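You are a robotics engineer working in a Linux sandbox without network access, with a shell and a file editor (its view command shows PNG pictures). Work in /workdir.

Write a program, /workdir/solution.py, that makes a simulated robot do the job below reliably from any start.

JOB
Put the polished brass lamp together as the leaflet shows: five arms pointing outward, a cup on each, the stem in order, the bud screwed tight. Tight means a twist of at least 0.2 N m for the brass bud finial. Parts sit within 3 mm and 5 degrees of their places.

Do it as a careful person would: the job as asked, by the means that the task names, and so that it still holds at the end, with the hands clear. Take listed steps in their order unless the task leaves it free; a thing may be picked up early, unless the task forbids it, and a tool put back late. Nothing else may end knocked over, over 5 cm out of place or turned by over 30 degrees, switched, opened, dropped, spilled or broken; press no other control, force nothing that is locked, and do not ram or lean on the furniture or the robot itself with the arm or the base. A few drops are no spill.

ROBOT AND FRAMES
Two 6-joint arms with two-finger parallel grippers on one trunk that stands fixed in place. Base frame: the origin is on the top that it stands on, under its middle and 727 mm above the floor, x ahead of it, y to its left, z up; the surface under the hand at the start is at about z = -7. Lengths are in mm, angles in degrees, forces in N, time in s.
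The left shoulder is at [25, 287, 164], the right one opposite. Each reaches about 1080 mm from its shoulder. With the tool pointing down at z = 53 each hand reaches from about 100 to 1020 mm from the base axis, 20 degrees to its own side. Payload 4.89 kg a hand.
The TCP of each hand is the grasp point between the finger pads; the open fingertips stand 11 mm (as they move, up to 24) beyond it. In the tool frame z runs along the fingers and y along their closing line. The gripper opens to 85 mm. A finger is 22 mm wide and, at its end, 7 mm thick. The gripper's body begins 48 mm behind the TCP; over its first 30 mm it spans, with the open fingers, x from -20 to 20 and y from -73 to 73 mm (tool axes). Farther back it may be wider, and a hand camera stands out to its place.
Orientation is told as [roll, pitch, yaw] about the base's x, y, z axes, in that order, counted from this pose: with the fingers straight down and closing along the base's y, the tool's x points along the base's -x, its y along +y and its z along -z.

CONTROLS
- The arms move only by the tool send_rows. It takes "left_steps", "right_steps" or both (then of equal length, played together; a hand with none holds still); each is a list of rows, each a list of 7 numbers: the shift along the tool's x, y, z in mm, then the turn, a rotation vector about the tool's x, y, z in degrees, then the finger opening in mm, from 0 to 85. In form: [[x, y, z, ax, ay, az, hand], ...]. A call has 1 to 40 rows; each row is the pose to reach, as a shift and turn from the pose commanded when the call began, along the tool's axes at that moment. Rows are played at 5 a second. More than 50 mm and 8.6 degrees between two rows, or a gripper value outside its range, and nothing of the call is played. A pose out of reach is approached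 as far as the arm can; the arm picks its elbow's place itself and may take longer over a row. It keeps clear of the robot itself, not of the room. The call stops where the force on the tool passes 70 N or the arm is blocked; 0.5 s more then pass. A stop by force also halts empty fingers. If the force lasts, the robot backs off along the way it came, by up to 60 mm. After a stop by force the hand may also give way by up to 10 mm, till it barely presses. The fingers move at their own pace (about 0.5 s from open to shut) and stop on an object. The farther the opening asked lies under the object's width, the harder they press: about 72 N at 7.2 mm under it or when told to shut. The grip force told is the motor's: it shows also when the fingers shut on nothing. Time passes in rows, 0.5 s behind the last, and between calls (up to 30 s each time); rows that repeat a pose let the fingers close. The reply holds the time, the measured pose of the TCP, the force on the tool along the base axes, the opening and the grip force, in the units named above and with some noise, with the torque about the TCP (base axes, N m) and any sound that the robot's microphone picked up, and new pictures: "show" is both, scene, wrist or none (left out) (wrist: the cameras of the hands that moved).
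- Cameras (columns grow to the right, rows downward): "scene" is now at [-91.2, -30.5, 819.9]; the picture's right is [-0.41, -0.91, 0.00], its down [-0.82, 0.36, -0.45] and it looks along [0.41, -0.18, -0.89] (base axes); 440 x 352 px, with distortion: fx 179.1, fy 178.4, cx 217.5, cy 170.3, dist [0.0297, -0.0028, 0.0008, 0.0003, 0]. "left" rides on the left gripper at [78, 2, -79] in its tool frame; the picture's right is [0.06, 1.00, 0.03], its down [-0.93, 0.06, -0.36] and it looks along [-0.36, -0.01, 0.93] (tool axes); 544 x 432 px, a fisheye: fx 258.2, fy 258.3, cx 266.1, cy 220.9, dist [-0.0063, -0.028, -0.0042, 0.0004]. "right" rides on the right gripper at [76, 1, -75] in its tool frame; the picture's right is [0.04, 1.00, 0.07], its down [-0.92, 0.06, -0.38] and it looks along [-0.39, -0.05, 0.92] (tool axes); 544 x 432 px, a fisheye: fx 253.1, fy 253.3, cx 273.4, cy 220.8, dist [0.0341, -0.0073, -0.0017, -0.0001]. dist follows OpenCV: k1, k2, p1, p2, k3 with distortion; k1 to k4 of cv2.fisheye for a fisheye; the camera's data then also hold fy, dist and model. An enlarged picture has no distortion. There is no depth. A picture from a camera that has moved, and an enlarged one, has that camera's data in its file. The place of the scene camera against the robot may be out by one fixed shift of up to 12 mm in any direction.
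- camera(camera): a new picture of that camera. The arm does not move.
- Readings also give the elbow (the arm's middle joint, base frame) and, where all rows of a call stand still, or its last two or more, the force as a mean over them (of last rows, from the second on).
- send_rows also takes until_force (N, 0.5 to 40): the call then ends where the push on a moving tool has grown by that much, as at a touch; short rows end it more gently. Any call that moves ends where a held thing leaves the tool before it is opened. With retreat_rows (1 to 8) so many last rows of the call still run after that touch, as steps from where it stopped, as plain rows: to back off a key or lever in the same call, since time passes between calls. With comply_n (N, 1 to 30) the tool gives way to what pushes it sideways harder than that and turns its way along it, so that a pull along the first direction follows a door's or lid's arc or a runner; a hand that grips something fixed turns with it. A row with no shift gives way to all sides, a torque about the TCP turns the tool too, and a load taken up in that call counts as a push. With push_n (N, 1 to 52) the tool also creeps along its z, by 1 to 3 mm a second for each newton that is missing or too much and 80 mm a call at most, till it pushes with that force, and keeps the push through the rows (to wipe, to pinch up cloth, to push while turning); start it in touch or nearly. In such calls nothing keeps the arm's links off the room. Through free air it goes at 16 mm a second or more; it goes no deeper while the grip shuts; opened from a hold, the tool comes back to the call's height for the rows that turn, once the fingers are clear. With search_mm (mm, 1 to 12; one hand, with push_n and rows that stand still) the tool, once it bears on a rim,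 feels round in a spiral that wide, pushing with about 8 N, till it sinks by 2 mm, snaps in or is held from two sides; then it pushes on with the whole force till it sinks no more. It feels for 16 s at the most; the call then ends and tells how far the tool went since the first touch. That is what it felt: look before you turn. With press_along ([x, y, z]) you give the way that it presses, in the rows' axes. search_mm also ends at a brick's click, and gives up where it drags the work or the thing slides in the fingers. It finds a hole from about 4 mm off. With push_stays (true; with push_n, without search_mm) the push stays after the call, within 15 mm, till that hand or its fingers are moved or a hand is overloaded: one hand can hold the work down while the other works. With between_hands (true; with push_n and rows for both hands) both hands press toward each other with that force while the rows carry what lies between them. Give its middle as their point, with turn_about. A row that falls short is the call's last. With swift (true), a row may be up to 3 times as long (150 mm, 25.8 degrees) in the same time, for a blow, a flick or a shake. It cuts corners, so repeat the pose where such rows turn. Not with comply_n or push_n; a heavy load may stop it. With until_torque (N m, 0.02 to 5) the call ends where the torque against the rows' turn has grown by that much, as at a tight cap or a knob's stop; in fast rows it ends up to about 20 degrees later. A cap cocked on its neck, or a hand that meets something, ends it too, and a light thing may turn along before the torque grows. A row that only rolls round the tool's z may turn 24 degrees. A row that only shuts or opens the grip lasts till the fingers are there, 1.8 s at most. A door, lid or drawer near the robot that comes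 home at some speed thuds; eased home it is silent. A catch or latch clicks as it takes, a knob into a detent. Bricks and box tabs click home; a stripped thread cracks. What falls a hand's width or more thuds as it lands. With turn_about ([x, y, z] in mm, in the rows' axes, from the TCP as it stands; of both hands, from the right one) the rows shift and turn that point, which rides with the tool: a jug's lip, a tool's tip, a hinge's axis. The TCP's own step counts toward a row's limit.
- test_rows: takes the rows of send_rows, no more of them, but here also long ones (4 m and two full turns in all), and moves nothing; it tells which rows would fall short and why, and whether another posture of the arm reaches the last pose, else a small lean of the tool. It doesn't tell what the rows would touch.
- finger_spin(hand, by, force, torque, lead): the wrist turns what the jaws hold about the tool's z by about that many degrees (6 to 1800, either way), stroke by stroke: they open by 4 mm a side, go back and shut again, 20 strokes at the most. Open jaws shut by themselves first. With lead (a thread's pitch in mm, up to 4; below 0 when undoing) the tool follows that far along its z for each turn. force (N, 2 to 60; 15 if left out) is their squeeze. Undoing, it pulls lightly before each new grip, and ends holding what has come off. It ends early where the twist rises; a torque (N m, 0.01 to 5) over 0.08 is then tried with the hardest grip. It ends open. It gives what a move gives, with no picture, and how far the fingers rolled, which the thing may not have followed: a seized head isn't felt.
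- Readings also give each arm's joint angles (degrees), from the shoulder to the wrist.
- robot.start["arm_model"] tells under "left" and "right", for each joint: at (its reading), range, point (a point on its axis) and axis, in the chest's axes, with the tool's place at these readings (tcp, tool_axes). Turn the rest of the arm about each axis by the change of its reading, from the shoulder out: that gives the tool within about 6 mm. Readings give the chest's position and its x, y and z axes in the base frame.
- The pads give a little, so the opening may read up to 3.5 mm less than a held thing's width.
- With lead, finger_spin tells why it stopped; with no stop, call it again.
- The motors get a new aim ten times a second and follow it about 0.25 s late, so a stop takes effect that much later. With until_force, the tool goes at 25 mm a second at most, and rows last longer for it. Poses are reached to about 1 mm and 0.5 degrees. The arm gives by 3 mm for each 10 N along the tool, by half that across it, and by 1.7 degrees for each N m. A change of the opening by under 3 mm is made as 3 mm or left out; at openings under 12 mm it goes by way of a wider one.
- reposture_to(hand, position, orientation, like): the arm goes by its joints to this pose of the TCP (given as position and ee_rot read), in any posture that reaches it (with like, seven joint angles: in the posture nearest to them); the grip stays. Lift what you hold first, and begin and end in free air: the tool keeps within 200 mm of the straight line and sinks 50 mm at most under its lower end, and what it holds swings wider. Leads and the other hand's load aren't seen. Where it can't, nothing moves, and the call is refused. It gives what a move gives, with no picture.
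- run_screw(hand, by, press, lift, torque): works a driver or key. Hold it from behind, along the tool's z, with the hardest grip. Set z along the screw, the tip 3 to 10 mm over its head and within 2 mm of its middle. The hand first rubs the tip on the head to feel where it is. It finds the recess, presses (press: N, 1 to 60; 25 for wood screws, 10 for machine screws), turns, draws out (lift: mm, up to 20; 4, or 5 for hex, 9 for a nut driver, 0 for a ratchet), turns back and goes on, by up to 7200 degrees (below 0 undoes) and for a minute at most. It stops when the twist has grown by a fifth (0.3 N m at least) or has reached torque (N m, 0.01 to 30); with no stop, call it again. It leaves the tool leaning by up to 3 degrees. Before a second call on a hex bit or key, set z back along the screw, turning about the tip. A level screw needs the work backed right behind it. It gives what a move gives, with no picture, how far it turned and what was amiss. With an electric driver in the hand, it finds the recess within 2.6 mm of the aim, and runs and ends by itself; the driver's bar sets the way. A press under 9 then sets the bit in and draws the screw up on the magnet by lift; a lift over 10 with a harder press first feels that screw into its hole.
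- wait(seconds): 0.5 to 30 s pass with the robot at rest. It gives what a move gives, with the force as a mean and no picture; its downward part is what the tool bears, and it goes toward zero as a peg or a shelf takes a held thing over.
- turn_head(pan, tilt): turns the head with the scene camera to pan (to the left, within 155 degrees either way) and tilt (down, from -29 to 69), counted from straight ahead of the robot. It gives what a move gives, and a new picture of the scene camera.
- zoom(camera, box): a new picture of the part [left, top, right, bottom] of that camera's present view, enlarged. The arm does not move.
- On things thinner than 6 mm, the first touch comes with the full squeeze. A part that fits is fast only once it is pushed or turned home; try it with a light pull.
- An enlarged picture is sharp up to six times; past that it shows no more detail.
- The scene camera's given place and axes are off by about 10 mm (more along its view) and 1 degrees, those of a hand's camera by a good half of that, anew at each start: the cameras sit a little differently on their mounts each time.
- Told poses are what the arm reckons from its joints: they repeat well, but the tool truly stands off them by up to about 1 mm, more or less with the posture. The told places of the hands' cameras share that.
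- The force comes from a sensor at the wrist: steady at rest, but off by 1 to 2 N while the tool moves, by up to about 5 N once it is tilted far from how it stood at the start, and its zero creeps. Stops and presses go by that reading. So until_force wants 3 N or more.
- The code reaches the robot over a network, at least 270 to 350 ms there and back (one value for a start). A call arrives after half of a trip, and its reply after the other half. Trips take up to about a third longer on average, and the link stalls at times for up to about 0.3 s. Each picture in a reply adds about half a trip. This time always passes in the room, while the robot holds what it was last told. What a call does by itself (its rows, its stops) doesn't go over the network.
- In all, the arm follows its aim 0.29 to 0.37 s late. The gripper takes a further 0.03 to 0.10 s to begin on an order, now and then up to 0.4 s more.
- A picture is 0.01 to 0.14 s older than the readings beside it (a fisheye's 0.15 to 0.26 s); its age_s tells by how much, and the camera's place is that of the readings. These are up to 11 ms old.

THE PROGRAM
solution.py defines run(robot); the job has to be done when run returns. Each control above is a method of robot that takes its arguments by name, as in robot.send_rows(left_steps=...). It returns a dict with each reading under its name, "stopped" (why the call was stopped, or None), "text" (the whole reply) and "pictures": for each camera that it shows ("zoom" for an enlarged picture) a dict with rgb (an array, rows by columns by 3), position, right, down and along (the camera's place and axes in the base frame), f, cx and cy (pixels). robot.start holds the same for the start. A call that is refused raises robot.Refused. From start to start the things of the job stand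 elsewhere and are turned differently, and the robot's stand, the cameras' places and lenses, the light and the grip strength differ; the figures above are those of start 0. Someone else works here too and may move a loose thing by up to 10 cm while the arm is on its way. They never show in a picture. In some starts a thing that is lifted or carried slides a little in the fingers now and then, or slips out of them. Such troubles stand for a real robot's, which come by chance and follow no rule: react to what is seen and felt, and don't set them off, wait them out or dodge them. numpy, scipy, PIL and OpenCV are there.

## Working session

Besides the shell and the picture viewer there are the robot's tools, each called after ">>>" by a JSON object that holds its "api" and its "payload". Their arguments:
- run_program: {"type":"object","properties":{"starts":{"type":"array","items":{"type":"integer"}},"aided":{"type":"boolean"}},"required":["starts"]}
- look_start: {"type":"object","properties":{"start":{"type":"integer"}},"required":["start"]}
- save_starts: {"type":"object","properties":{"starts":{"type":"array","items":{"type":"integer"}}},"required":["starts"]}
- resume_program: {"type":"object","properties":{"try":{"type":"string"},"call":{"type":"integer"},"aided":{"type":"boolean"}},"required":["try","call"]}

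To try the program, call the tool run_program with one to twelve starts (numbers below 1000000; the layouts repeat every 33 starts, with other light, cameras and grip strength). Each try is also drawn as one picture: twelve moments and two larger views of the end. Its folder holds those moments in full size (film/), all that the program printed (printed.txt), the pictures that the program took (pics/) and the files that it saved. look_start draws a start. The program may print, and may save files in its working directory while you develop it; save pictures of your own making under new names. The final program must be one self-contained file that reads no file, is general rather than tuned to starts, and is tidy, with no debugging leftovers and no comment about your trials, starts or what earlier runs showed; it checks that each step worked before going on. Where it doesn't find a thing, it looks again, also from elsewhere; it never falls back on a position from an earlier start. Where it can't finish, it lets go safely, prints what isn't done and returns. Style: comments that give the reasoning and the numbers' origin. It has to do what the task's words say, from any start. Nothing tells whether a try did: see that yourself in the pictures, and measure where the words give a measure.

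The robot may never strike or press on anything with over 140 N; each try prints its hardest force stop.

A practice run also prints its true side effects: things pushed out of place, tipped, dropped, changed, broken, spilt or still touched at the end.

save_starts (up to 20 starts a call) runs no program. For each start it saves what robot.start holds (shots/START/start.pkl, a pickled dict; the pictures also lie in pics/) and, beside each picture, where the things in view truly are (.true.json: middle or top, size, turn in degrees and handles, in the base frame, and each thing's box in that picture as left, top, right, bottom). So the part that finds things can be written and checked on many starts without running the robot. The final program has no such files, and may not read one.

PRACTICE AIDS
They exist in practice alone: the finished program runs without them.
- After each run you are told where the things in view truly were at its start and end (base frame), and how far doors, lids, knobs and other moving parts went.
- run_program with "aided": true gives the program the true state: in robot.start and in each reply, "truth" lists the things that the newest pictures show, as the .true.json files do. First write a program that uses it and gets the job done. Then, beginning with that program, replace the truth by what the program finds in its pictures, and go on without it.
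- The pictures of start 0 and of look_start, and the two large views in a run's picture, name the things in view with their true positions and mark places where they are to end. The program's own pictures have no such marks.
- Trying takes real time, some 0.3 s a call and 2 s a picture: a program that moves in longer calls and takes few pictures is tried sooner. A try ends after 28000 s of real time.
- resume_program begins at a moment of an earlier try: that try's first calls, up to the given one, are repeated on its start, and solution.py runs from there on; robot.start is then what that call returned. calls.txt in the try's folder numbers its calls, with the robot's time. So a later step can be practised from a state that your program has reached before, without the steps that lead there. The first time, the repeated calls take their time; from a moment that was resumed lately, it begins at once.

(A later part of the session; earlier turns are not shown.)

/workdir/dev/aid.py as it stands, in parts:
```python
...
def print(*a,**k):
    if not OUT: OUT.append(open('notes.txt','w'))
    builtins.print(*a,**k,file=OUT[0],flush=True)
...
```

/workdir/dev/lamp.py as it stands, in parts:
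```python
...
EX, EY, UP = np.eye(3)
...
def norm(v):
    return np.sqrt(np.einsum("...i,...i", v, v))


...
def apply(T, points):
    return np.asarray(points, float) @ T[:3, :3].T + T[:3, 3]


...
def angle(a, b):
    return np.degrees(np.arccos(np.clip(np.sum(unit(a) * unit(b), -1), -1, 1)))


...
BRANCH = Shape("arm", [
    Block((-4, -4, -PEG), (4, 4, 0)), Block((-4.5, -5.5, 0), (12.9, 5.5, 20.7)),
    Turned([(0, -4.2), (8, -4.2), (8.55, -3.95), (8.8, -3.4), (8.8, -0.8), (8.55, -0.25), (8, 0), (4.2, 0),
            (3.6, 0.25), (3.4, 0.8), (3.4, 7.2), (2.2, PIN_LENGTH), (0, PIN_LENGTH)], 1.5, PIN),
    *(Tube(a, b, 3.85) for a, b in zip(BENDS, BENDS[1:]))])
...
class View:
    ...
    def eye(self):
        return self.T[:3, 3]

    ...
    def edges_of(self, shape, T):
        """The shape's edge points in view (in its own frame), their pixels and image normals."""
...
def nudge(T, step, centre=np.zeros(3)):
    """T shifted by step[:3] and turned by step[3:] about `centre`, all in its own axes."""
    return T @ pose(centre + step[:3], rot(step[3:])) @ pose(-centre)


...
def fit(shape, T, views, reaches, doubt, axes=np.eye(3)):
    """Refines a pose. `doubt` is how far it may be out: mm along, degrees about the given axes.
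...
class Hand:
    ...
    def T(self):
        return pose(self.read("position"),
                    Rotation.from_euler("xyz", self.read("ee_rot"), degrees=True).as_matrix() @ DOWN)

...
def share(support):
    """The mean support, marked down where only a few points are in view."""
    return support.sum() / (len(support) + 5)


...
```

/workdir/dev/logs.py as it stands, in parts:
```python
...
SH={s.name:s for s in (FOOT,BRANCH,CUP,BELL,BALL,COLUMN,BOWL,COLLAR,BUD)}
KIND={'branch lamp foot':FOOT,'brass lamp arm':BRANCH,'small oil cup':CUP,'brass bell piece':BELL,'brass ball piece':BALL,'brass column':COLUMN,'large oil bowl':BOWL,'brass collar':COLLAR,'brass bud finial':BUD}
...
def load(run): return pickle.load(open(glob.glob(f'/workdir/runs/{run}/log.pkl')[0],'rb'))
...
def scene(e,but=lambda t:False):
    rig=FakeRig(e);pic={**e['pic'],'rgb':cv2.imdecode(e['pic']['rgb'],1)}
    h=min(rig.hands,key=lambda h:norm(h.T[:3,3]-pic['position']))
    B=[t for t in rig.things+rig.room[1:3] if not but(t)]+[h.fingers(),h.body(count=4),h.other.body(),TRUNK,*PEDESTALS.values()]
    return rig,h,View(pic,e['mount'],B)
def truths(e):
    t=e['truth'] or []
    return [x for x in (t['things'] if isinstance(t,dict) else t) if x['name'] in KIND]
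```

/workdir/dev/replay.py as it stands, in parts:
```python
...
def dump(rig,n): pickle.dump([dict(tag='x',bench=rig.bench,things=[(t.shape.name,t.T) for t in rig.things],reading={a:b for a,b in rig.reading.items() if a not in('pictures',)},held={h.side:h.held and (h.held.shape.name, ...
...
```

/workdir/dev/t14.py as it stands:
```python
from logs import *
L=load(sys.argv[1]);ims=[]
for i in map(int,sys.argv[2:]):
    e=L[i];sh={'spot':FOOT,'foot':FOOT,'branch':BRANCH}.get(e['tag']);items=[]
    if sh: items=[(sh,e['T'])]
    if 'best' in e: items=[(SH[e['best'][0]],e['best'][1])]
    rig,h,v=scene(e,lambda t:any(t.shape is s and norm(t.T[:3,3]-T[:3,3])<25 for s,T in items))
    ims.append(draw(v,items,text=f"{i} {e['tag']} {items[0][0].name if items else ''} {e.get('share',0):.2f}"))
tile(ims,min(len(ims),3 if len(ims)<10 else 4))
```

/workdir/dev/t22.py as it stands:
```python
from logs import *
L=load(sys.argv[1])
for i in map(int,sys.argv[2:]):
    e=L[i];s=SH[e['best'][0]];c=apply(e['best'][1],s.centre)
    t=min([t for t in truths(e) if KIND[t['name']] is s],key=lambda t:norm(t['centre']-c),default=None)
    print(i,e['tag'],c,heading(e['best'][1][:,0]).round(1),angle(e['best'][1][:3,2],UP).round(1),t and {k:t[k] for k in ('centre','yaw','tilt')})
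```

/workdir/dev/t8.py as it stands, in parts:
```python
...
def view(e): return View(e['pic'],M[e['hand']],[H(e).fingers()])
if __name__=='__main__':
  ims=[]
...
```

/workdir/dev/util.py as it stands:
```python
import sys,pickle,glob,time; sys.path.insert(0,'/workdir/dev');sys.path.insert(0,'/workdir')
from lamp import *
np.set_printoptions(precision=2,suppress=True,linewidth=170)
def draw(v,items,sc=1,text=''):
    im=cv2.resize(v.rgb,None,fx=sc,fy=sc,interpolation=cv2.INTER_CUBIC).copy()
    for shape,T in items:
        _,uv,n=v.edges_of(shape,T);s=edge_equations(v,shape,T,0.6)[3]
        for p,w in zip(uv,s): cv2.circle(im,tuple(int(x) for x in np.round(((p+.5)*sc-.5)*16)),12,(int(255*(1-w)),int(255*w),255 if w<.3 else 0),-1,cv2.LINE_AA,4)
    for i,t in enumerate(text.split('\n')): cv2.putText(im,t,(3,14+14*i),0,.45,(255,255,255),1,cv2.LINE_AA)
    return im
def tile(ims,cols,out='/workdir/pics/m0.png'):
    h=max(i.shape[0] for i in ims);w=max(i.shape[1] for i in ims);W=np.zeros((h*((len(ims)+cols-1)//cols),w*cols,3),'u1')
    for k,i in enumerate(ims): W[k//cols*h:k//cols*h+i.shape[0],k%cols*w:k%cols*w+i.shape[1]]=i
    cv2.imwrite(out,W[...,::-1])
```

View /workdir/pics/m0.png

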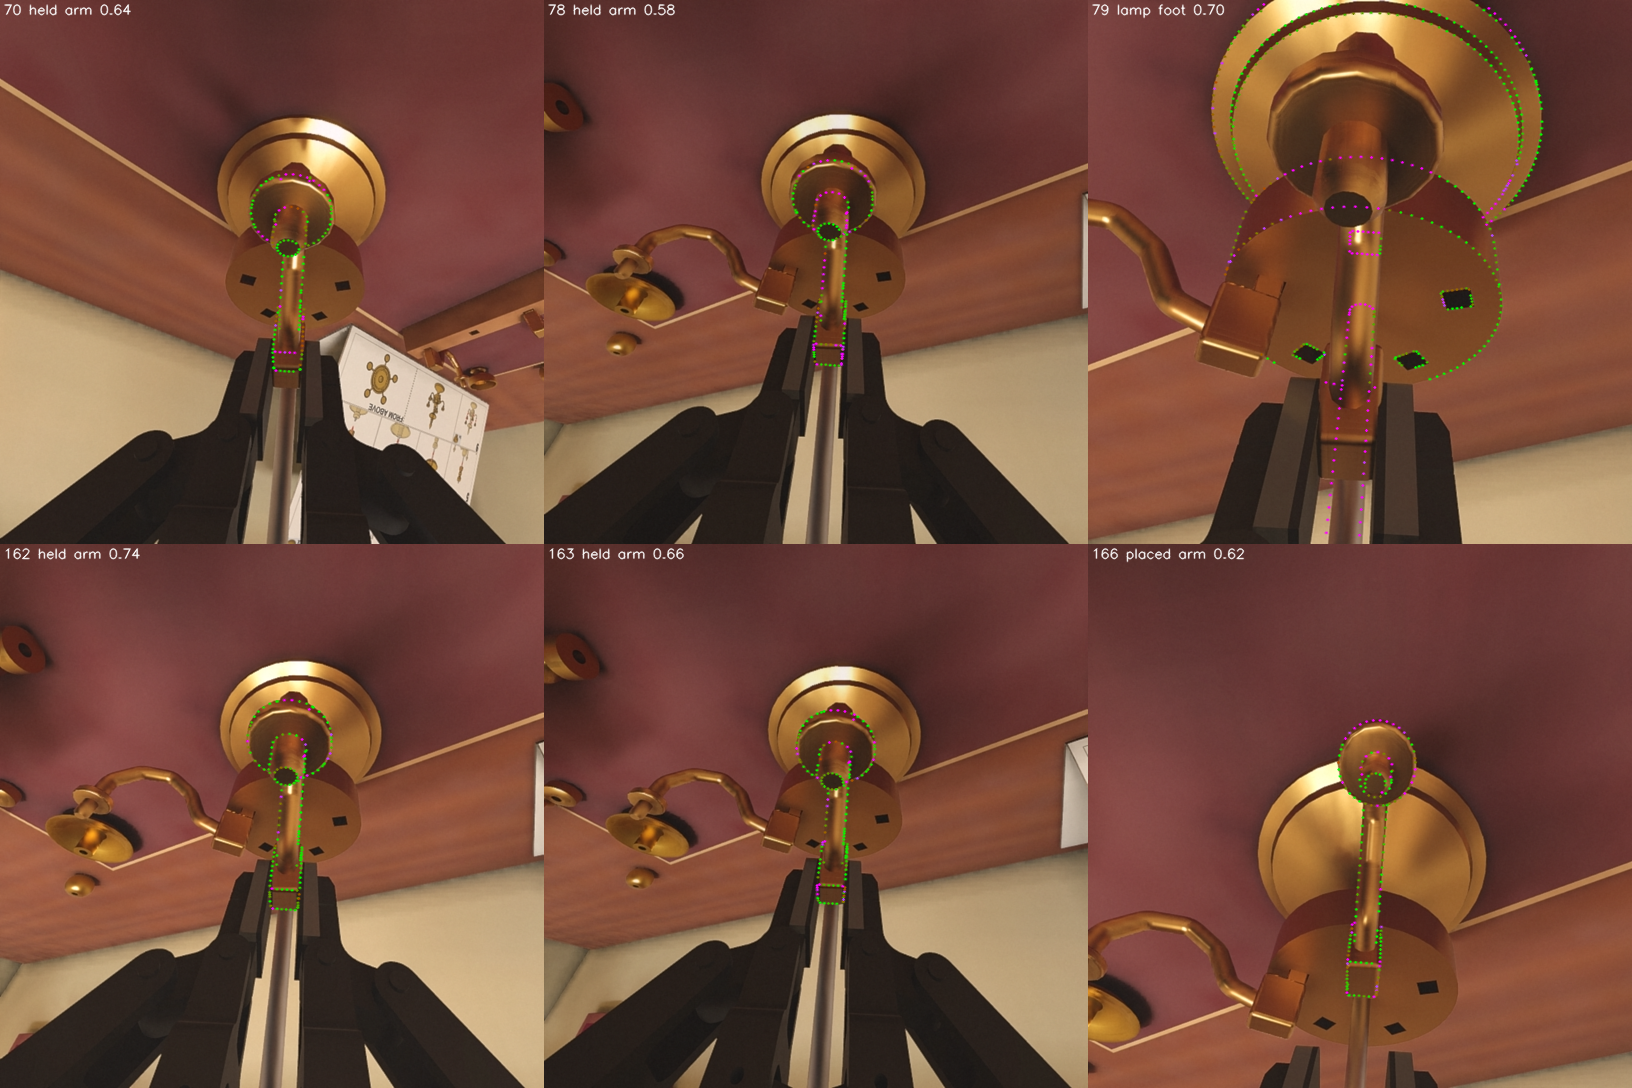

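```bash
cd /workdir && grep -v -E " (glint|whole|recognise|final|branch|foot|spot|gripped|again|pick) " runs/017_start39/notes.txt | awk '/peck/{n++; if(n>3) next} !/peck/{n=0} {print}' | sed -E 's/ (turn|plain|gap|entry)=(\[[^]]*\]|[^ ]*)//g' | cut -c1-150 | awk '$1>=170 && $1 ~ /^[0-9]+$/{p=1} p' | head -120
```

```text
170 695s held best=arm [431.3 421.9 142.7 t3.5 h-82.8] moved=[-1.29 0.01 5.45] share=0.637
171 697s held best=arm [432.1 418.0 145.0 t0.3 h-82.9] moved=[-0.02 0.40 -0.17] share=0.73
172 697s lamp best=foot [428.1 448.5 1.7 t0.0 h-82.9] moved=[-0.41 0.47 -0.00] share=0.817 n=375
173 703s peck height=16.2 offset=[0.00 0.00 0.00] F=[0.40 0.00 0.90] at=[0.11 -0.01]
174 708s peck height=16 offset=[1.80 0.00 0.00] F=[0.30 0.30 1.20] at=[0.41 -0.11]
175 712s peck height=16.4 offset=[0.90 1.56 0.00] F=[0.00 0.10 1.00] at=[0.11 -0.37]
183 755s placed best=arm [431.3 418.6 100.1 t1.8 h-82.9] moved=[-0.51 -0.09 0.37] share=0.685 n=169
187 776s held best=arm [445.7 480.5 128.9 t16.5 h60.8] moved=[-6.05 0.32 0.52] share=0.769
188 779s held best=arm [442.4 475.2 145.0 t0.6 h61.0] moved=[0.35 -0.08 -0.14] share=0.688
189 779s lamp best=foot [427.7 448.5 1.7 t0.0 h-83.0] moved=[-0.42 -0.02 -0.00] share=0.737 n=164
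190 787s peck height=2.23 offset=[0.00 0.00 0.00] F=[0.20 0.50 2.20] at=[0.62 1.10]
191 792s peck height=2.03 offset=[0.00 0.00 0.00] F=[0.60 0.70 1.80] at=[0.22 0.90]
192 796s peck height=1.82 offset=[0.39 0.46 0.00] F=[0.10 0.30 1.70] at=[0.43 1.24]
193 802s placed best=arm [443.6 474.6 101.0 t3.0 h62.8] moved=[1.41 -0.13 1.27] share=0.153 n=156
194 807s placed best=arm [441.6 475.0 100.4 t2.4 h60.2] moved=[-0.59 0.26 0.68] share=0.0894 n=190
195 810s placed best=arm [442.2 475.0 100.4 t2.2 h61.1] moved=[0.01 0.32 0.70] share=0.106 n=184
NOT SEATED 3
199 832s held best=arm [457.6 443.1 143.6 t0.4 h-10.9] moved=[-0.52 0.71 0.38] share=0.744
200 832s lamp best=foot [428.5 448.6 1.7 t0.0 h-82.9] moved=[0.86 0.15 -0.00] share=0.741 n=198
201 840s peck height=0.495 offset=[0.00 0.00 0.00] F=[-2.90 -0.20 14.20] at=[-0.12 0.24]
202 846s placed best=arm [458.4 442.6 99.5 t1.2 h-10.6] moved=[0.43 -0.40 -0.18] share=0.759 n=162
206 872s held best=bell [427.5 447.9 301.2 t1.7 h-152.8] moved=[-0.05 0.80 0.72] share=0.788
207 872s lamp best=foot [428.7 448.1 1.7 t0.0 h-82.9] moved=[0.20 -0.55 0.02] share=0.782 n=339
208 879s peck height=134 offset=[0.00 0.00 0.00] F=[-1.00 -0.40 3.00] at=[-0.16 0.24]
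209 890s peck height=-0.102 offset=[-0.56 -0.22 0.00] F=[-2.20 1.90 1.30] at=[-0.20 0.26]
210 902s placed best=bell [428.9 448.8 99.7 t0.5 h-82.9] moved=[0.14 0.77 -0.09] share=0.83 n=120
214 934s held best=ball [427.9 447.1 305.9 t0.4 h106.9] moved=[-0.33 0.75 0.55] share=0.809
215 934s lamp best=foot [428.7 448.1 1.8 t0.0 h-82.9] moved=[-0.05 0.03 0.05] share=0.768 n=313
216 948s peck height=0.256 offset=[0.00 0.00 0.00] F=[-3.50 0.60 11.50] at=[-0.08 -0.21]
217 959s placed best=ball [429.3 448.0 125.3 t0.8 h-82.9] moved=[0.67 -0.11 -0.52] share=0.889 n=78
221 982s held best=column [427.0 448.9 309.5 t0.2 h57.0] moved=[-0.51 0.10 0.49] share=0.844
222 982s lamp best=foot [428.4 447.9 1.8 t0.0 h-82.9] moved=[-0.24 -0.17 0.01] share=0.812 n=419
223 990s peck height=95.1 offset=[0.00 0.00 0.00] F=[0.00 -0.10 2.50] at=[0.41 0.07]
224 995s peck height=95.1 offset=[0.00 0.00 0.00] F=[0.10 0.20 2.40] at=[0.21 -0.03]
225 1000s peck height=95.1 offset=[0.00 0.00 0.00] F=[-0.10 -0.10 2.40] at=[0.41 0.07]
230 1033s placed best=column [427.9 448.2 154.0 t0.2 h-82.9] moved=[-0.49 0.25 0.18] share=0.814 n=144
234 1053s held best=bowl [427.9 447.5 310.7 t0.6 h17.0] moved=[-0.78 0.41 0.44] share=0.767
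235 1053s lamp best=foot [428.3 447.8 1.8 t0.0 h-82.9] moved=[-0.13 -0.15 0.02] share=0.858 n=321
236 1061s peck height=50.4 offset=[0.00 0.00 0.00] F=[-0.10 -0.30 1.90] at=[0.16 0.23]
237 1066s peck height=50.4 offset=[0.00 0.00 0.00] F=[0.20 0.10 1.90] at=[0.16 0.23]
238 1071s peck height=50.4 offset=[0.00 0.00 0.00] F=[0.00 -0.30 1.90] at=[0.16 -0.07]
243 1100s placed best=bowl [428.4 447.5 206.0 t0.5 h-82.9] moved=[0.13 -0.29 0.20] share=0.832 n=219
247 1122s held best=collar [427.2 446.7 300.4 t0.2 h47.1] moved=[-0.60 0.86 0.20] share=0.828
248 1122s lamp best=foot [428.4 447.8 1.8 t0.0 h-82.9] moved=[0.13 -0.01 -0.00] share=0.82 n=277
249 1130s peck height=-0.103 offset=[0.00 0.00 0.00] F=[-2.30 -0.70 8.10] at=[-0.09 -0.41]
250 1137s placed best=collar [428.6 447.8 239.6 t0.3 h-82.9] moved=[0.19 0.02 -0.19] share=0.836 n=84
254 1178s held best=bud [390.6 4.2 81.8 t2.3 h130.1] moved=[0.38 -0.13 0.42] share=0.75
258 1221s held best=bud [427.3 448.1 305.6 t0.6 h-122.8] moved=[-0.57 0.32 0.78] share=0.783
259 1221s lamp best=foot [427.9 447.6 1.8 t0.0 h-82.9] moved=[-0.52 -0.19 0.00] share=0.808 n=263
260 1228s peck height=0.222 offset=[0.00 0.00 0.00] F=[1.40 2.40 8.90] at=[1.19 1.43]
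261 1298s spin sunk=3 text=['fingers rolled: 1050.0', 'strokes: 7']
262 1362s spin sunk=6.1 text=['fingers rolled: 900.0', 'strokes: 6']
   STOP finger_spin the twist at the wrist rose to the torque asked for
263 1398s spin sunk=6.9 text=['fingers rolled: 225.0', 'strokes: 4']
264 1403s placed best=bud [428.2 448.4 255.8 t0.3 h-82.9] moved=[0.27 0.83 0.01] share=0.824 n=110
268 1427s held best=cup [332.2 403.8 162.6 t1.0 h-85.0] moved=[-0.48 1.05 0.17] share=0.712
269 1427s pin best=arm [401.0 435.2 99.7 t1.3 h-155.7] moved=[-0.15 1.41 0.10] share=0.682 n=78
270 1434s peck height=-1.8 offset=[0.00 0.00 0.00] F=[-0.90 -0.20 4.00] at=[-0.25 -0.14]
271 1440s placed best=cup [332.3 404.1 116.4 t2.0 h-155.7] moved=[-0.48 -0.35 -1.13] share=0.849 n=185
275 1465s held best=cup [357.3 525.0 162.0 t0.7 h-96.9] moved=[-0.30 1.33 0.56] share=0.744
276 1465s pin best=arm [408.1 469.9 99.7 t1.4 h132.8] moved=[1.13 0.73 0.07] share=0.688 n=80
277 1472s peck height=-1.66 offset=[0.00 0.00 0.00] F=[-0.70 0.50 3.60] at=[0.05 0.61]
278 1478s placed best=cup [357.0 525.1 116.4 t2.3 h132.8] moved=[-0.32 0.23 -1.10] share=0.87 n=185
282 1505s held best=cup [441.1 344.5 161.6 t0.9 h87.1] moved=[-0.35 0.43 0.42] share=0.81
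283 1505s pin best=arm [431.1 417.9 99.7 t1.3 h-82.9] moved=[-0.59 0.12 0.12] share=0.67 n=79
284 1512s peck height=-2.16 offset=[0.00 0.00 0.00] F=[0.50 -1.00 4.10] at=[0.76 -0.61]
285 1518s placed best=cup [440.9 343.4 116.4 t2.2 h-82.9] moved=[0.53 -0.26 -1.14] share=0.846 n=184
289 1546s held best=cup [478.7 537.1 165.3 t4.5 h-88.8] moved=[-1.73 0.10 -2.20] share=0.762
290 1549s held best=cup [479.7 539.4 163.6 t1.4 h-88.8] moved=[-0.65 -0.01 -0.46] share=0.774
291 1549s pin best=arm [442.3 473.7 99.8 t1.5 h61.1] moved=[-0.10 -0.19 0.00] share=0.0875 n=151
Trouble: the lamp cannot be found again.
292 1559s held best=cup [478.7 539.7 162.6 t1.4 h-89.0] moved=[0.39 -0.15 0.42] share=0.775
293 1559s pin best=arm [442.7 473.1 99.8 t1.4 h61.5] moved=[-0.24 -0.49 0.06] share=0.0895 n=151
294 1562s refound best=foot [427.6 447.9 1.8 t0.0 h-83.6] moved=[-0.31 0.36 -0.03] share=0.54
Trouble: the lamp did not stand as was thought.
295 1574s held best=cup [479.5 538.9 162.7 t1.6 h-59.6] moved=[-0.14 -0.28 0.04] share=0.775
296 1574s pin best=arm [443.2 473.3 99.8 t1.4 h61.2] moved=[-0.16 -0.22 0.04] share=0.0713 n=168
297 1580s refound best=foot [427.4 447.5 1.6 t0.0 h-83.2] moved=[-0.21 -0.49 -0.15] share=0.457
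Trouble: the lamp did not stand as was thought.
298 1597s held best=cup [367.2 -11.8 86.1 t1.2 h-150.1] moved=[-0.07 0.34 -3.59] share=0.854
299 1599s held best=cup [366.6 -11.7 82.5 t0.0 h-150.1] moved=[-0.01 -0.06 0.47] share=0.854
303 1636s held best=cup [479.1 538.9 162.0 t1.1 h-109.1] moved=[-0.23 0.54 0.25] share=0.752
304 1636s pin best=arm [442.5 473.8 99.7 t1.6 h61.1] moved=[0.22 0.35 -0.08] share=0.0657 n=100
305 1643s refound best=foot [427.6 447.2 1.5 t0.0 h-83.0] moved=[0.23 -0.29 -0.12] share=0.467
Trouble: the lamp did not stand as was thought.
306 1658s held best=cup [478.6 538.3 177.2 t1.5 h100.7] moved=[0.21 0.26 0.49] share=0.873
307 1658s pin best=arm [443.6 473.8 99.8 t1.9 h62.1] moved=[0.21 1.21 -0.24] share=0.0823 n=140
308 1662s refound best=foot [427.9 447.5 1.7 t0.0 h-83.2] moved=[0.32 0.32 0.23] share=0.54
Trouble: the lamp did not stand as was thought.
309 1677s held best=cup [479.4 538.4 162.6 t1.5 h1.0] moved=[-0.13 -0.66 -0.39] share=0.827
310 1677s pin best=arm [442.8 474.4 99.8 t1.7 h61.0] moved=[0.03 0.91 -0.10] share=0.0928 n=140
311 1684s refound best=foot [428.4 447.6 1.7 t0.0 h-83.5] moved=[0.49 0.08 -0.01] share=0.493
Trouble: the lamp did not stand as was thought.
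312 1700s held best=cup [401.4 41.2 82.9 t0.1 h-109.9] moved=[0.06 0.52 -0.11] share=0.84
316 1738s held best=cup [479.6 539.7 161.9 t1.2 h150.7] moved=[0.32 0.42 0.17] share=0.782
317 1738s pin best=arm [443.4 473.7 100.0 t1.9 h61.2] moved=[-0.66 0.66 -0.25] share=0.0972 n=132
318 1742s refound best=foot [427.7 447.8 1.8 t0.0 h-155.9] moved=[-0.69 0.24 0.06] share=0.543
Trouble: the lamp did not stand as was thought.
319 1757s held best=cup [529.8 426.2 162.2 t1.6 h-112.1] moved=[0.04 -0.06 0.55] share=0.818
320 1757s pin best=arm [458.3 442.6 99.6 t1.2 h-11.2] moved=[1.26 1.92 0.24] share=0.742 n=135
321 1765s peck height=-1.86 offset=[0.00 0.00 0.00] F=[0.50 0.10 3.40] at=[0.70 -0.25]
322 1771s placed best=cup [531.3 427.9 116.5 t3.9 h-11.2] moved=[-0.31 -0.26 -1.13] share=0.806 n=185
326 1804s held best=cup [438.1 343.6 161.6 t1.2 h26.1] moved=[-0.24 0.58 0.50] share=0.784
327 1804s pin best=arm [431.1 416.4 100.0 t1.8 h-83.9] moved=[0.20 -1.69 -0.22] share=0.0959 n=76
Trouble: the lamp cannot be found again.
328 1813s held best=cup [438.6 343.4 161.6 t1.6 h6.1] moved=[0.20 -0.09 0.32] share=0.725
329 1813s pin best=arm [431.0 417.2 99.9 t1.7 h-84.0] moved=[-0.08 -0.82 -0.12] share=0.0905 n=79
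330 1822s refound best=foot [428.6 446.8 1.7 t0.0 h-82.0] moved=[0.88 -0.97 -0.10] share=0.463
Trouble: the lamp did not stand as was thought.
Trouble: the cup cannot be put there as it is held.
331 1838s held best=cup [366.6 -11.6 83.2 t0.2 h59.9] moved=[0.28 0.11 0.19] share=0.839
335 1885s held best=cup [533.0 428.8 164.5 t2.3 h-110.2] moved=[0.05 0.50 -1.59] share=0.827
336 1885s pin best=arm [458.2 441.2 99.8 t1.7 h-10.3] moved=[0.06 -0.81 -0.10] share=0.455 n=138
337 1890s peck height=12.4 offset=[0.00 0.00 0.00] F=[-0.50 0.00 1.80] at=[1.03 -0.61]
338 1895s peck height=12.9 offset=[1.80 0.00 0.00] F=[-0.40 0.20 0.90] at=[1.01 -0.51]
339 1900s peck height=13.1 offset=[0.90 1.56 0.00] F=[0.00 0.60 0.70] at=[0.11 -0.07]
Trouble: the cup does not go down to its seat.
349 1952s held best=cup [531.5 428.2 162.3 t2.1 h-119.9] moved=[0.54 -0.16 -0.23] share=0.831
350 1952s pin best=arm [458.2 441.5 99.8 t1.7 h-10.4] moved=[-0.09 0.22 0.01] share=0.458 n=152
351 1957s peck height=12.3 offset=[0.00 0.00 0.00] F=[-0.20 -0.20 0.80] at=[0.34 -0.11]
```

```bash
cd /workdir && python3 dev/t22.py 017_start39 170 171 187 188 193; python3 dev/t14.py 017_start39 187 188 193; cat > dev/t23.py <<'E'
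from logs import *
import collections
S=collections.defaultdict(list)
for d in sorted(sum([glob.glob(f'/workdir/runs/{r}_start*') for r in sys.argv[1:]],[])):
    try: L=pickle.load(open(d+'/log.pkl','rb'))
    except Exception: continue
    for i,e in enumerate(L):
        if e['tag'] in('held','again','placed'):
            s=SH[e['best'][0]];T=e['best'][1];c=apply(T,s.centre)
            t=min([t for t in truths(e) if KIND[t['name']] is s],key=lambda t:norm(t['centre']-c),default=None)
            if t and norm(t['centre']-c)<25:
                R=T[:3,:3] if s is BRANCH else np.eye(3)
                if e['tag']=='held' and s is not BRANCH: R=scene(e)[1].T[:3,:3]
                S[e['tag'],s.name].append((np.r_[(t['centre']-c)@R,t['tilt']-angle(T[:3,2],UP)],d.split('/')[-1]+':%d'%i))
for k in sorted(S):
    v=np.array([a for a,_ in S[k]]);w=np.argsort(-norm(v[:,:3]-np.median(v[:,:3],0)))[:2]
    print(*k,len(v),'med',np.median(v,0).round(1),'sd',v[:,:3].std(0).round(1),*[f'{v[j].round(1)} {S[k][j][1]}' for j in w])
E
python3 dev/t23.py 016 017
```

```text
170 held [436.31 382.68 145.4 ] -82.8 3.5 {'centre': [437.0, 379.0, 146.0], 'yaw': -83.0, 'tilt': 3}
171 held [437.06 379.   150.25] -82.9 0.3 {'centre': [438.0, 376.0, 151.0], 'yaw': -83.0, 'tilt': 1}
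187 held [463.39 512.25 144.96] 60.8 16.5 {'centre': [462.0, 509.0, 148.0], 'yaw': 61.0, 'tilt': 0}
188 held [461.31 509.7  150.11] 61.0 0.6 {'centre': [461.0, 507.0, 154.0], 'yaw': 61.0, 'tilt': 16}
193 placed [461.66 509.79 104.01] 62.8 3.0 {'centre': [381.0, 499.0, 103.0], 'yaw': 133.0, 'tilt': 2}
again arm 62 med [-0.1 -0.4 -1.2  0.1] sd [0.6 0.5 0.5] [-0.9  0.7 -2.2  0.4] 016_start14:75 [ 1.   0.7 -1.5 -1.1] 017_start34:78
again ball 17 med [-0.6 -0.2 -0.3  0. ] sd [3.2 7.4 0.5] [-11.1 -21.1  -0.6  91.3] 017_start44:145 [ -5.6 -16.1  -0.9  87.4] 017_start44:144
again bell 15 med [-0.  -0.2 -0.2 -0.1] sd [0.5 0.4 0.3] [ 0.6  0.7  0.2 -0.3] 017_start63:122 [-0.8 -0.5  0.6  0. ] 017_start42:101
again bowl 10 med [ 0.1 -0.1  0.1  0. ] sd [0.4 0.7 0.3] [0.1 1.5 0.6 0. ] 017_start42:122 [-0.6 -1.   0.1 -0.5] 017_start54:124
again bud 3 med [-1.2 -0.7  0.3 -0.3] sd [0.7 1.2 0.7] [-1.7  1.8 -0.5 -0.7] 017_start54:138 [-0.  -0.8  1.3  0. ] 017_start54:146
again collar 11 med [-0.2  0.3  0.2  0. ] sd [0.4 0.6 0.3] [-0.4 -1.5  0.  -0.4] 016_start14:143 [ 0.5 -0.2  0.2  0. ] 017_start39:245
again column 12 med [-0.1 -0.   0.1  0. ] sd [0.4 0.5 0.4] [0.1 1.2 0.6 0. ] 017_start42:115 [-0.5 -0.  -0.7  0.1] 017_start34:120
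again cup 46 med [ 0.2 -0.1  0.2  0. ] sd [0.6 0.5 0.3] [-1.8  0.7 -0.4  0. ] 017_start34:161 [-0.3 -1.7 -0.9 -3.5] 017_start34:189
held arm 86 med [ 0.1 -0.1 -0.7 -0. ] sd [1.3 0.5 1.4] [2.5 0.7 4.3 0.5] 017_start39:70 [2.5 0.6 4.2 2.6] 017_start39:69
held ball 14 med [ 0.5 -0.2  0.3 -0.4] sd [0.7 0.5 0.7] [ 1.1  0.8 -1.2 -7.1] 017_start63:131 [-1.1 -0.9  0.3 -0.6] 017_start44:63
held bell 13 med [-0.   0.   0.2 -0.4] sd [0.4 0.4 0.5] [-0.2 -0.6 -0.8 -1.8] 017_start42:103 [ 0.3 -0.7  0.9 -0.4] 016_start20:102
held bowl 10 med [ 0.1 -0.1 -0.  -0.2] sd [0.5 0.5 0.2] [ 0.9 -1.1 -0.3 -0.6] 017_start39:234 [-0.3 -0.9  0.5 -0.1] 017_start34:129
held bud 2 med [ 1.3  0.2 -0.7  0.1] sd [0.5 0.7 1. ] [1.8 1.  0.3 0.4] 017_start54:140 [ 0.8 -0.5 -1.8 -0.3] 017_start54:148
held collar 10 med [-0.  -0.3  0.  -0.1] sd [0.6 0.3 0.4] [-1.4 -0.3 -0.1  0.4] 016_start14:146 [-0.4 -0.  -0.9 -0.1] 017_start53:151
held column 12 med [-0.  -0.   0.1 -0.2] sd [0.5 0.5 0.5] [-0.1  1.2  0.6 -0.4] 017_start63:140 [ 0.9  0.5  0.8 -0.2] 017_start34:65
held cup 61 med [-0.  -0.2  0.4 -0. ] sd [0.5 0.5 0.4] [ 0.9 -1.1 -0.5 -0.3] 017_start39:335 [ 0.7 -1.3 -0.  -0.5] 017_start39:365
placed arm 58 med [-0.1 -0.2 -0.2 -0.1] sd [0.5 0.4 0.7] [ 0.6 -0.   3.9  3.6] 017_start39:73 [ 1.4 -0.5  1.1 -1.4] 017_start44:99
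placed ball 10 med [ 0.1  0.1  0.8 -0.8] sd [0.3 0.3 0.5] [-0.4 -0.3 -0.4 -0.9] 016_start2:136 [-0.2  0.4 -0.3 -0.6] 016_start20:114
placed bell 11 med [-0.1  0.1  0.3 -0.2] sd [0.6 0.2 0.3] [ 1.2  0.2  0.2 -0.2] 017_start44:118 [ 0.4 -0.5  0.6 -0.4] 016_start14:114
placed bowl 10 med [ 0.1  0.1  0.  -0.2] sd [0.4 0.4 0.5] [-0.7 -0.6  0.4 -0.2] 017_start54:129 [-0.3 -0.1  1.  -0.4] 016_start14:141
placed bud 1 med [-0.6 -0.2  1.6 -0.1] sd [0. 0. 0.] [-0.6 -0.2  1.6 -0.1] 017_start54:154
placed collar 10 med [ 0.2  0.3  0.4 -0.3] sd [0.5 0.2 0.3] [-0.9  0.   0.5 -0.8] 016_start14:151 [-0.5 -0.1  0.5 -0.2] 017_start54:136
placed column 10 med [-0.   0.2 -0.1 -0.1] sd [0.4 0.5 0.4] [ 1.1 -0.1  0.  -0.2] 017_start39:230 [-0.  -0.9  0.3 -0.2] 017_start63:144
placed cup 39 med [ 0.1 -0.1 -0.2 -0. ] sd [0.4 0.4 0.4] [-0.3 -1.  -0.8 -0.1] 017_start42:151 [-0.8  0.5 -0.5 -0.6] 017_start54:182
```

View /workdir/pics/m0.png

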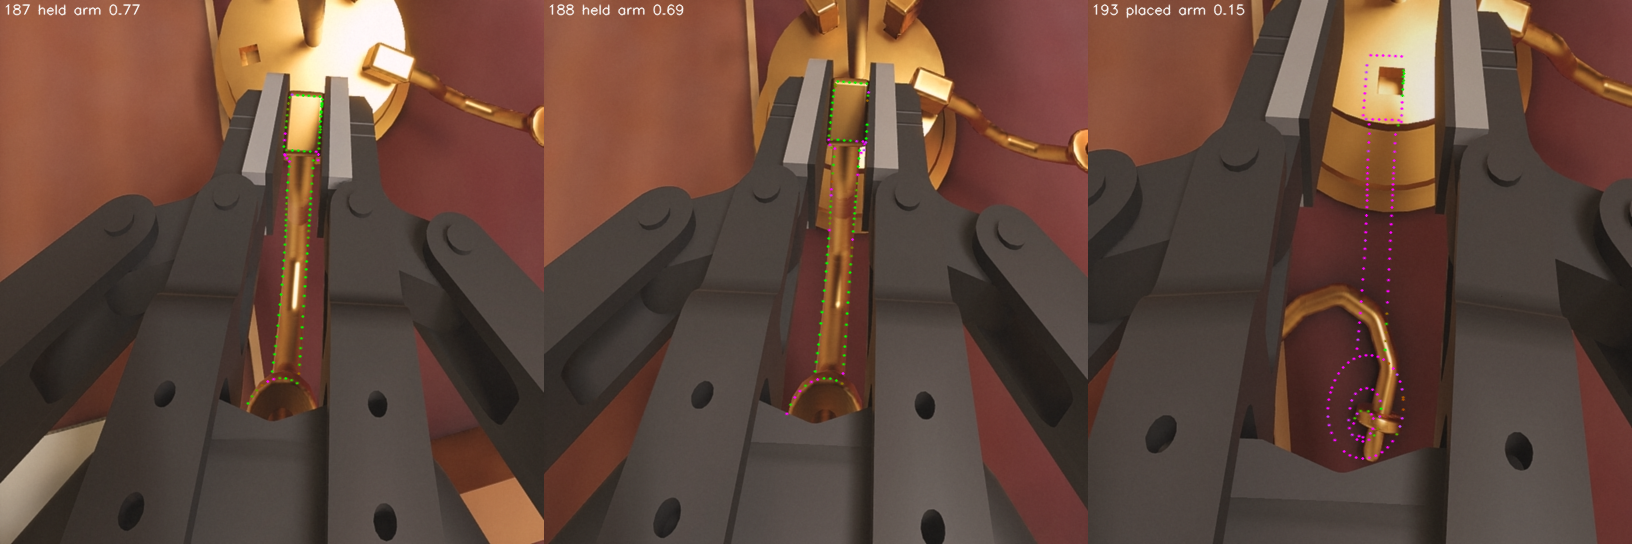

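```bash
cd /workdir && cat > dev/t24.py <<'E'
from logs import *
import os
def cases(runs):
    out=[]
    for d in sorted(sum([glob.glob(f'/workdir/runs/{r}_start*') for r in runs],[])):
        try: L=pickle.load(open(d+'/log.pkl','rb'))
        except Exception: continue
        nominal=None
        for i,e in enumerate(L):
            if e['tag']=='gripped': nominal=None
            if e['tag']=='held' and e['best'][0]=='arm':
                rig,h,v=scene(e)
                if nominal is None: nominal=h.held.T
                c=apply(e['best'][1],BRANCH.centre)
                t=min([t for t in truths(e) if KIND[t['name']] is BRANCH],key=lambda t:norm(t['centre']-c),default=None)
                if t and norm(t['centre']-c)<25: out.append((d.split('/')[-1].replace('_start','/')+':%d'%i,e,nominal,t))
    return out
if __name__=='__main__':
    C=cases(sys.argv[1:]);pickle.dump(C,open('/workdir/pics/heldarms.pkl','wb'))
    for name,e,nom,t in C:
        rig,h,v=scene(e);T0=h.T@nom;T=e['best'][1]
        d0=(t['centre']-apply(T0,BRANCH.centre))@T0[:3,:3];d=(t['centre']-apply(T,BRANCH.centre))@T0[:3,:3]
        if norm(d0-(0,0,-1.2))>2 or norm(d-(0,0,-.5))>1.7: print(name,'+' if nom[0,0]<0 else '-','nominal err',d0.round(1),'tilt nom %.0f true %d est %.0f'%(angle(T0[:3,2],UP),t['tilt'],angle(T[:3,2],UP)),'est err',d.round(1),'%.2f'%e['share'])
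E
python3 dev/t24.py 016 017
```

```text
016/11:59 - nominal err [-0.8  0.1 -2.8] tilt nom 0 true 4 est 1 est err [-0.7 -0.2 -2.6] 0.57
016/11:78 - nominal err [-0.8  0.8 -2.8] tilt nom 1 true 4 est 0 est err [-0.3  0.2 -2.9] 0.58
016/11:97 - nominal err [-0.4  0.4 -2.2] tilt nom 1 true 4 est 0 est err [ 0.  -0.1 -2.3] 0.57
017/37:65 - nominal err [-0.7  0.2 -5. ] tilt nom 0 true 4 est 7 est err [2.2 0.  1.6] 0.64
017/39:69 - nominal err [-0.3  0.9 -3.1] tilt nom 0 true 3 est 0 est err [2.5 0.6 4.2] 0.62
017/39:70 - nominal err [ 0.1  0.7 -3.1] tilt nom 1 true 2 est 2 est err [2.5 0.7 4.3] 0.64
017/39:77 - nominal err [-0.3 -0.  -3.1] tilt nom 0 true 2 est 3 est err [ 4.4 -0.3  1.6] 0.70
017/39:78 - nominal err [-0.8  0.5 -3.2] tilt nom 4 true 1 est 0 est err [3.6 0.  1.2] 0.58
017/39:92 - nominal err [-0.3  0.  -2.5] tilt nom 3 true 1 est 0 est err [ 3.7 -0.3  1.7] 0.60
017/39:106 - nominal err [-0.4  0.6 -2.8] tilt nom 3 true 1 est 0 est err [3.7 0.5 1.3] 0.69
017/39:120 - nominal err [-0.3  0.4 -3.2] tilt nom 3 true 1 est 0 est err [2.8 0.1 0.5] 0.72
017/39:134 - nominal err [ 0.2  0.1 -3.5] tilt nom 3 true 1 est 0 est err [ 3.4 -0.2  0.5] 0.71
017/39:148 - nominal err [ 0.   1.  -3.3] tilt nom 3 true 1 est 0 est err [3.7 0.8 0.8] 0.70
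017/39:162 - nominal err [ 0.2  0.7 -3.2] tilt nom 4 true 2 est 1 est err [ 0.8  0.4 -1. ] 0.74
017/39:170 - nominal err [ 0.5  0.2 -4. ] tilt nom 0 true 3 est 4 est err [3.7 0.2 0.6] 0.64
017/39:171 - nominal err [-0.1  0.1 -3.8] tilt nom 4 true 1 est 0 est err [3.1 0.5 0.6] 0.73
017/39:187 + nominal err [ 0.6 -0.  -1.4] tilt nom 0 true 0 est 17 est err [-3.5 -0.4  3. ] 0.77
017/39:188 + nominal err [ 0.5 -0.8 -1.1] tilt nom 17 true 16 est 1 est err [-3.5 -1.   3. ] 0.69
017/44:80 - nominal err [ 0.6  0.  -1.6] tilt nom 0 true 1 est 2 est err [ 1.4 -0.4  0.4] 0.57
017/44:88 - nominal err [-1.4  0.3 -3.7] tilt nom 0 true 3 est 3 est err [-0.1  0.   0.1] 0.58
017/44:89 - nominal err [-2.1 -0.4 -3.7] tilt nom 4 true 1 est 0 est err [-1.  -0.5 -0.1] 0.62
017/53:73 - nominal err [ 0.2 -0.5 -0.9] tilt nom 0 true 1 est 0 est err [ 2.  -0.4  2.1] 0.54
017/53:74 - nominal err [-0.2 -0.6 -1. ] tilt nom 0 true 1 est 0 est err [ 1.5 -0.7  1.8] 0.55
017/63:92 - nominal err [-0.   0.2 -4. ] tilt nom 0 true 4 est 5 est err [1.9 0.  0.6] 0.62
017/63:93 - nominal err [-0.  -0.2 -4.6] tilt nom 5 true 1 est 0 est err [ 1.5 -0.1 -0. ] 0.67
```

```bash
cd /workdir && cat > dev/t25.py <<'E'
from logs import *
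# real slides: truth against the pose at gripping
for d in sorted(sum([glob.glob(f'/workdir/runs/{r}_start*') for r in sys.argv[1:]],[])):
    try: L=pickle.load(open(d+'/log.pkl','rb'))
    except Exception: continue
    nominal=None
    for i,e in enumerate(L):
        if e['tag']=='gripped': nominal=None;n=0
        if e['tag']=='held':
            rig,h,v=scene(e);s=SH[e['best'][0]]
            h=[x for x in rig.hands if x.held][0]
            if nominal is None: nominal=h.held.T
            T0=h.T@nominal;T=e['best'][1];c=apply(T,s.centre)
            t=min([t for t in truths(e) if KIND[t['name']] is s],key=lambda t:norm(t['centre']-c),default=None)
            if t and norm(t['centre']-c)<35:
                d0=(t['centre']-apply(T0,s.centre));d1=(t['centre']-c);a0,a1=angle(T0[:3,2],UP),angle(T[:3,2],UP);tt=min(t['tilt'],180-t['tilt'])
                if (norm(d0)>2.5 or norm(d1)>2 or abs(tt-a0)>2.5 or abs(tt-a1)>2.5) and n<2:
                    n+=1;print(d.split('/')[-1].replace('_start','/')+':%d'%i,s.name,'pitch %.0f'%angle(h.T[:3,2],-UP),'slid',(d0@h.T[:3,:3]).round(1),'tilt nom %.0f true %d est %.0f'%(a0,tt,a1),'err',(d1@h.T[:3,:3]).round(1),'%.2f %.2f'%(e['share'],e.get('plain',0)))
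E
python3 dev/t25.py 013 014 015 016 017 | grep -v " arm "
```

```text
017/34:191 cup pitch 30 slid [-1.  -0.1  2.5] tilt nom 1 true 4 est 5 err [-0.2  0.2  0.2] 0.86 0.86
017/34:192 cup pitch 26 slid [-1.  -0.1  2.6] tilt nom 4 true 1 est 1 err [ 0.2  0.1 -0.3] 0.89 0.89
017/39:289 cup pitch 16 slid [-1.8 -0.8 -1.9] tilt nom 2 true 5 est 5 err [-0.1 -0.9  0.3] 0.76 0.22
017/39:290 cup pitch 13 slid [-2.  -0.7 -2.1] tilt nom 2 true 2 est 1 err [ 0.4 -0.8  0.6] 0.77 0.77
017/39:363 cup pitch 3 slid [ 1.6  0.6 -2. ] tilt nom 3 true 2 est 2 err [ 0.8 -0.2 -0.1] 0.81 0.81
017/39:365 cup pitch 2 slid [ 2.5 -0.7 -2.7] tilt nom 2 true 2 est 2 err [ 0.7 -1.3 -0. ] 0.81 0.81
017/44:114 bell pitch 38 slid [ 0.2 -0.   0.3] tilt nom 0 true 3 est 3 err [-0.7 -0.1  0.2] 0.83 0.83
017/54:140 bud pitch 3 slid [2.  0.8 0.5] tilt nom 88 true 88 est 88 err [1.8 1.  0.3] 0.87 0.87
017/63:131 ball pitch 38 slid [ 9.9  0.5 12.6] tilt nom 0 true 0 est 7 err [ 1.1  0.8 -1.2] 0.73 0.04
017/63:132 ball pitch 45 slid [ 9.5  0.1 12.7] tilt nom 7 true 7 est 8 err [ 0.6  0.5 -1.2] 0.83 0.77
```

```bash
cd /workdir && cat > dev/t26.py <<'E'
from logs import *
C=pickle.load(open('/workdir/pics/heldarms.pkl','rb'))
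def true_pose(e,nom,t):
    rig,h,v=scene(e);T=h.T@nom
    tilt=np.degrees(np.arcsin(-T[2,0]))
    cands=[nudge(T,np.r_[0,0,-1.2,0,s*t['tilt']-tilt,0],np.array([4.4,0,14.5])) for s in (1,-1)]
    return h,v,min(cands,key=lambda T:norm(apply(T,BRANCH.centre)-t['centre']))
if __name__=='__main__':
    ims=[]
    for name,e,nom,t in C:
        if name in sys.argv[1:]:
            h,v,T=true_pose(e,nom,t)
            T2,s=fit(BRANCH,T,[v],(1.5,1,.7,.7),(.3,.5,.3,1,3,1),h.T[:3,:3])
            im=draw(v,[(BRANCH,T2)],3);uv=v.edges_of(BRANCH,T2)[1]*3;c=((uv.min(0)+uv.max(0))/2).astype(int)
            im=im[max(c[1]-480,0):c[1]+480,c[0]-170:c[0]+170].copy();cv2.putText(im,name+' %.2f'%share(s),(3,14),0,.45,(255,255,255));ims.append(im)
    tile(ims,5)
E
python3 dev/t26.py 017/39:69 017/37:65 016/11:59 017/53:73 017/39:187
```

```text
(no output)
```

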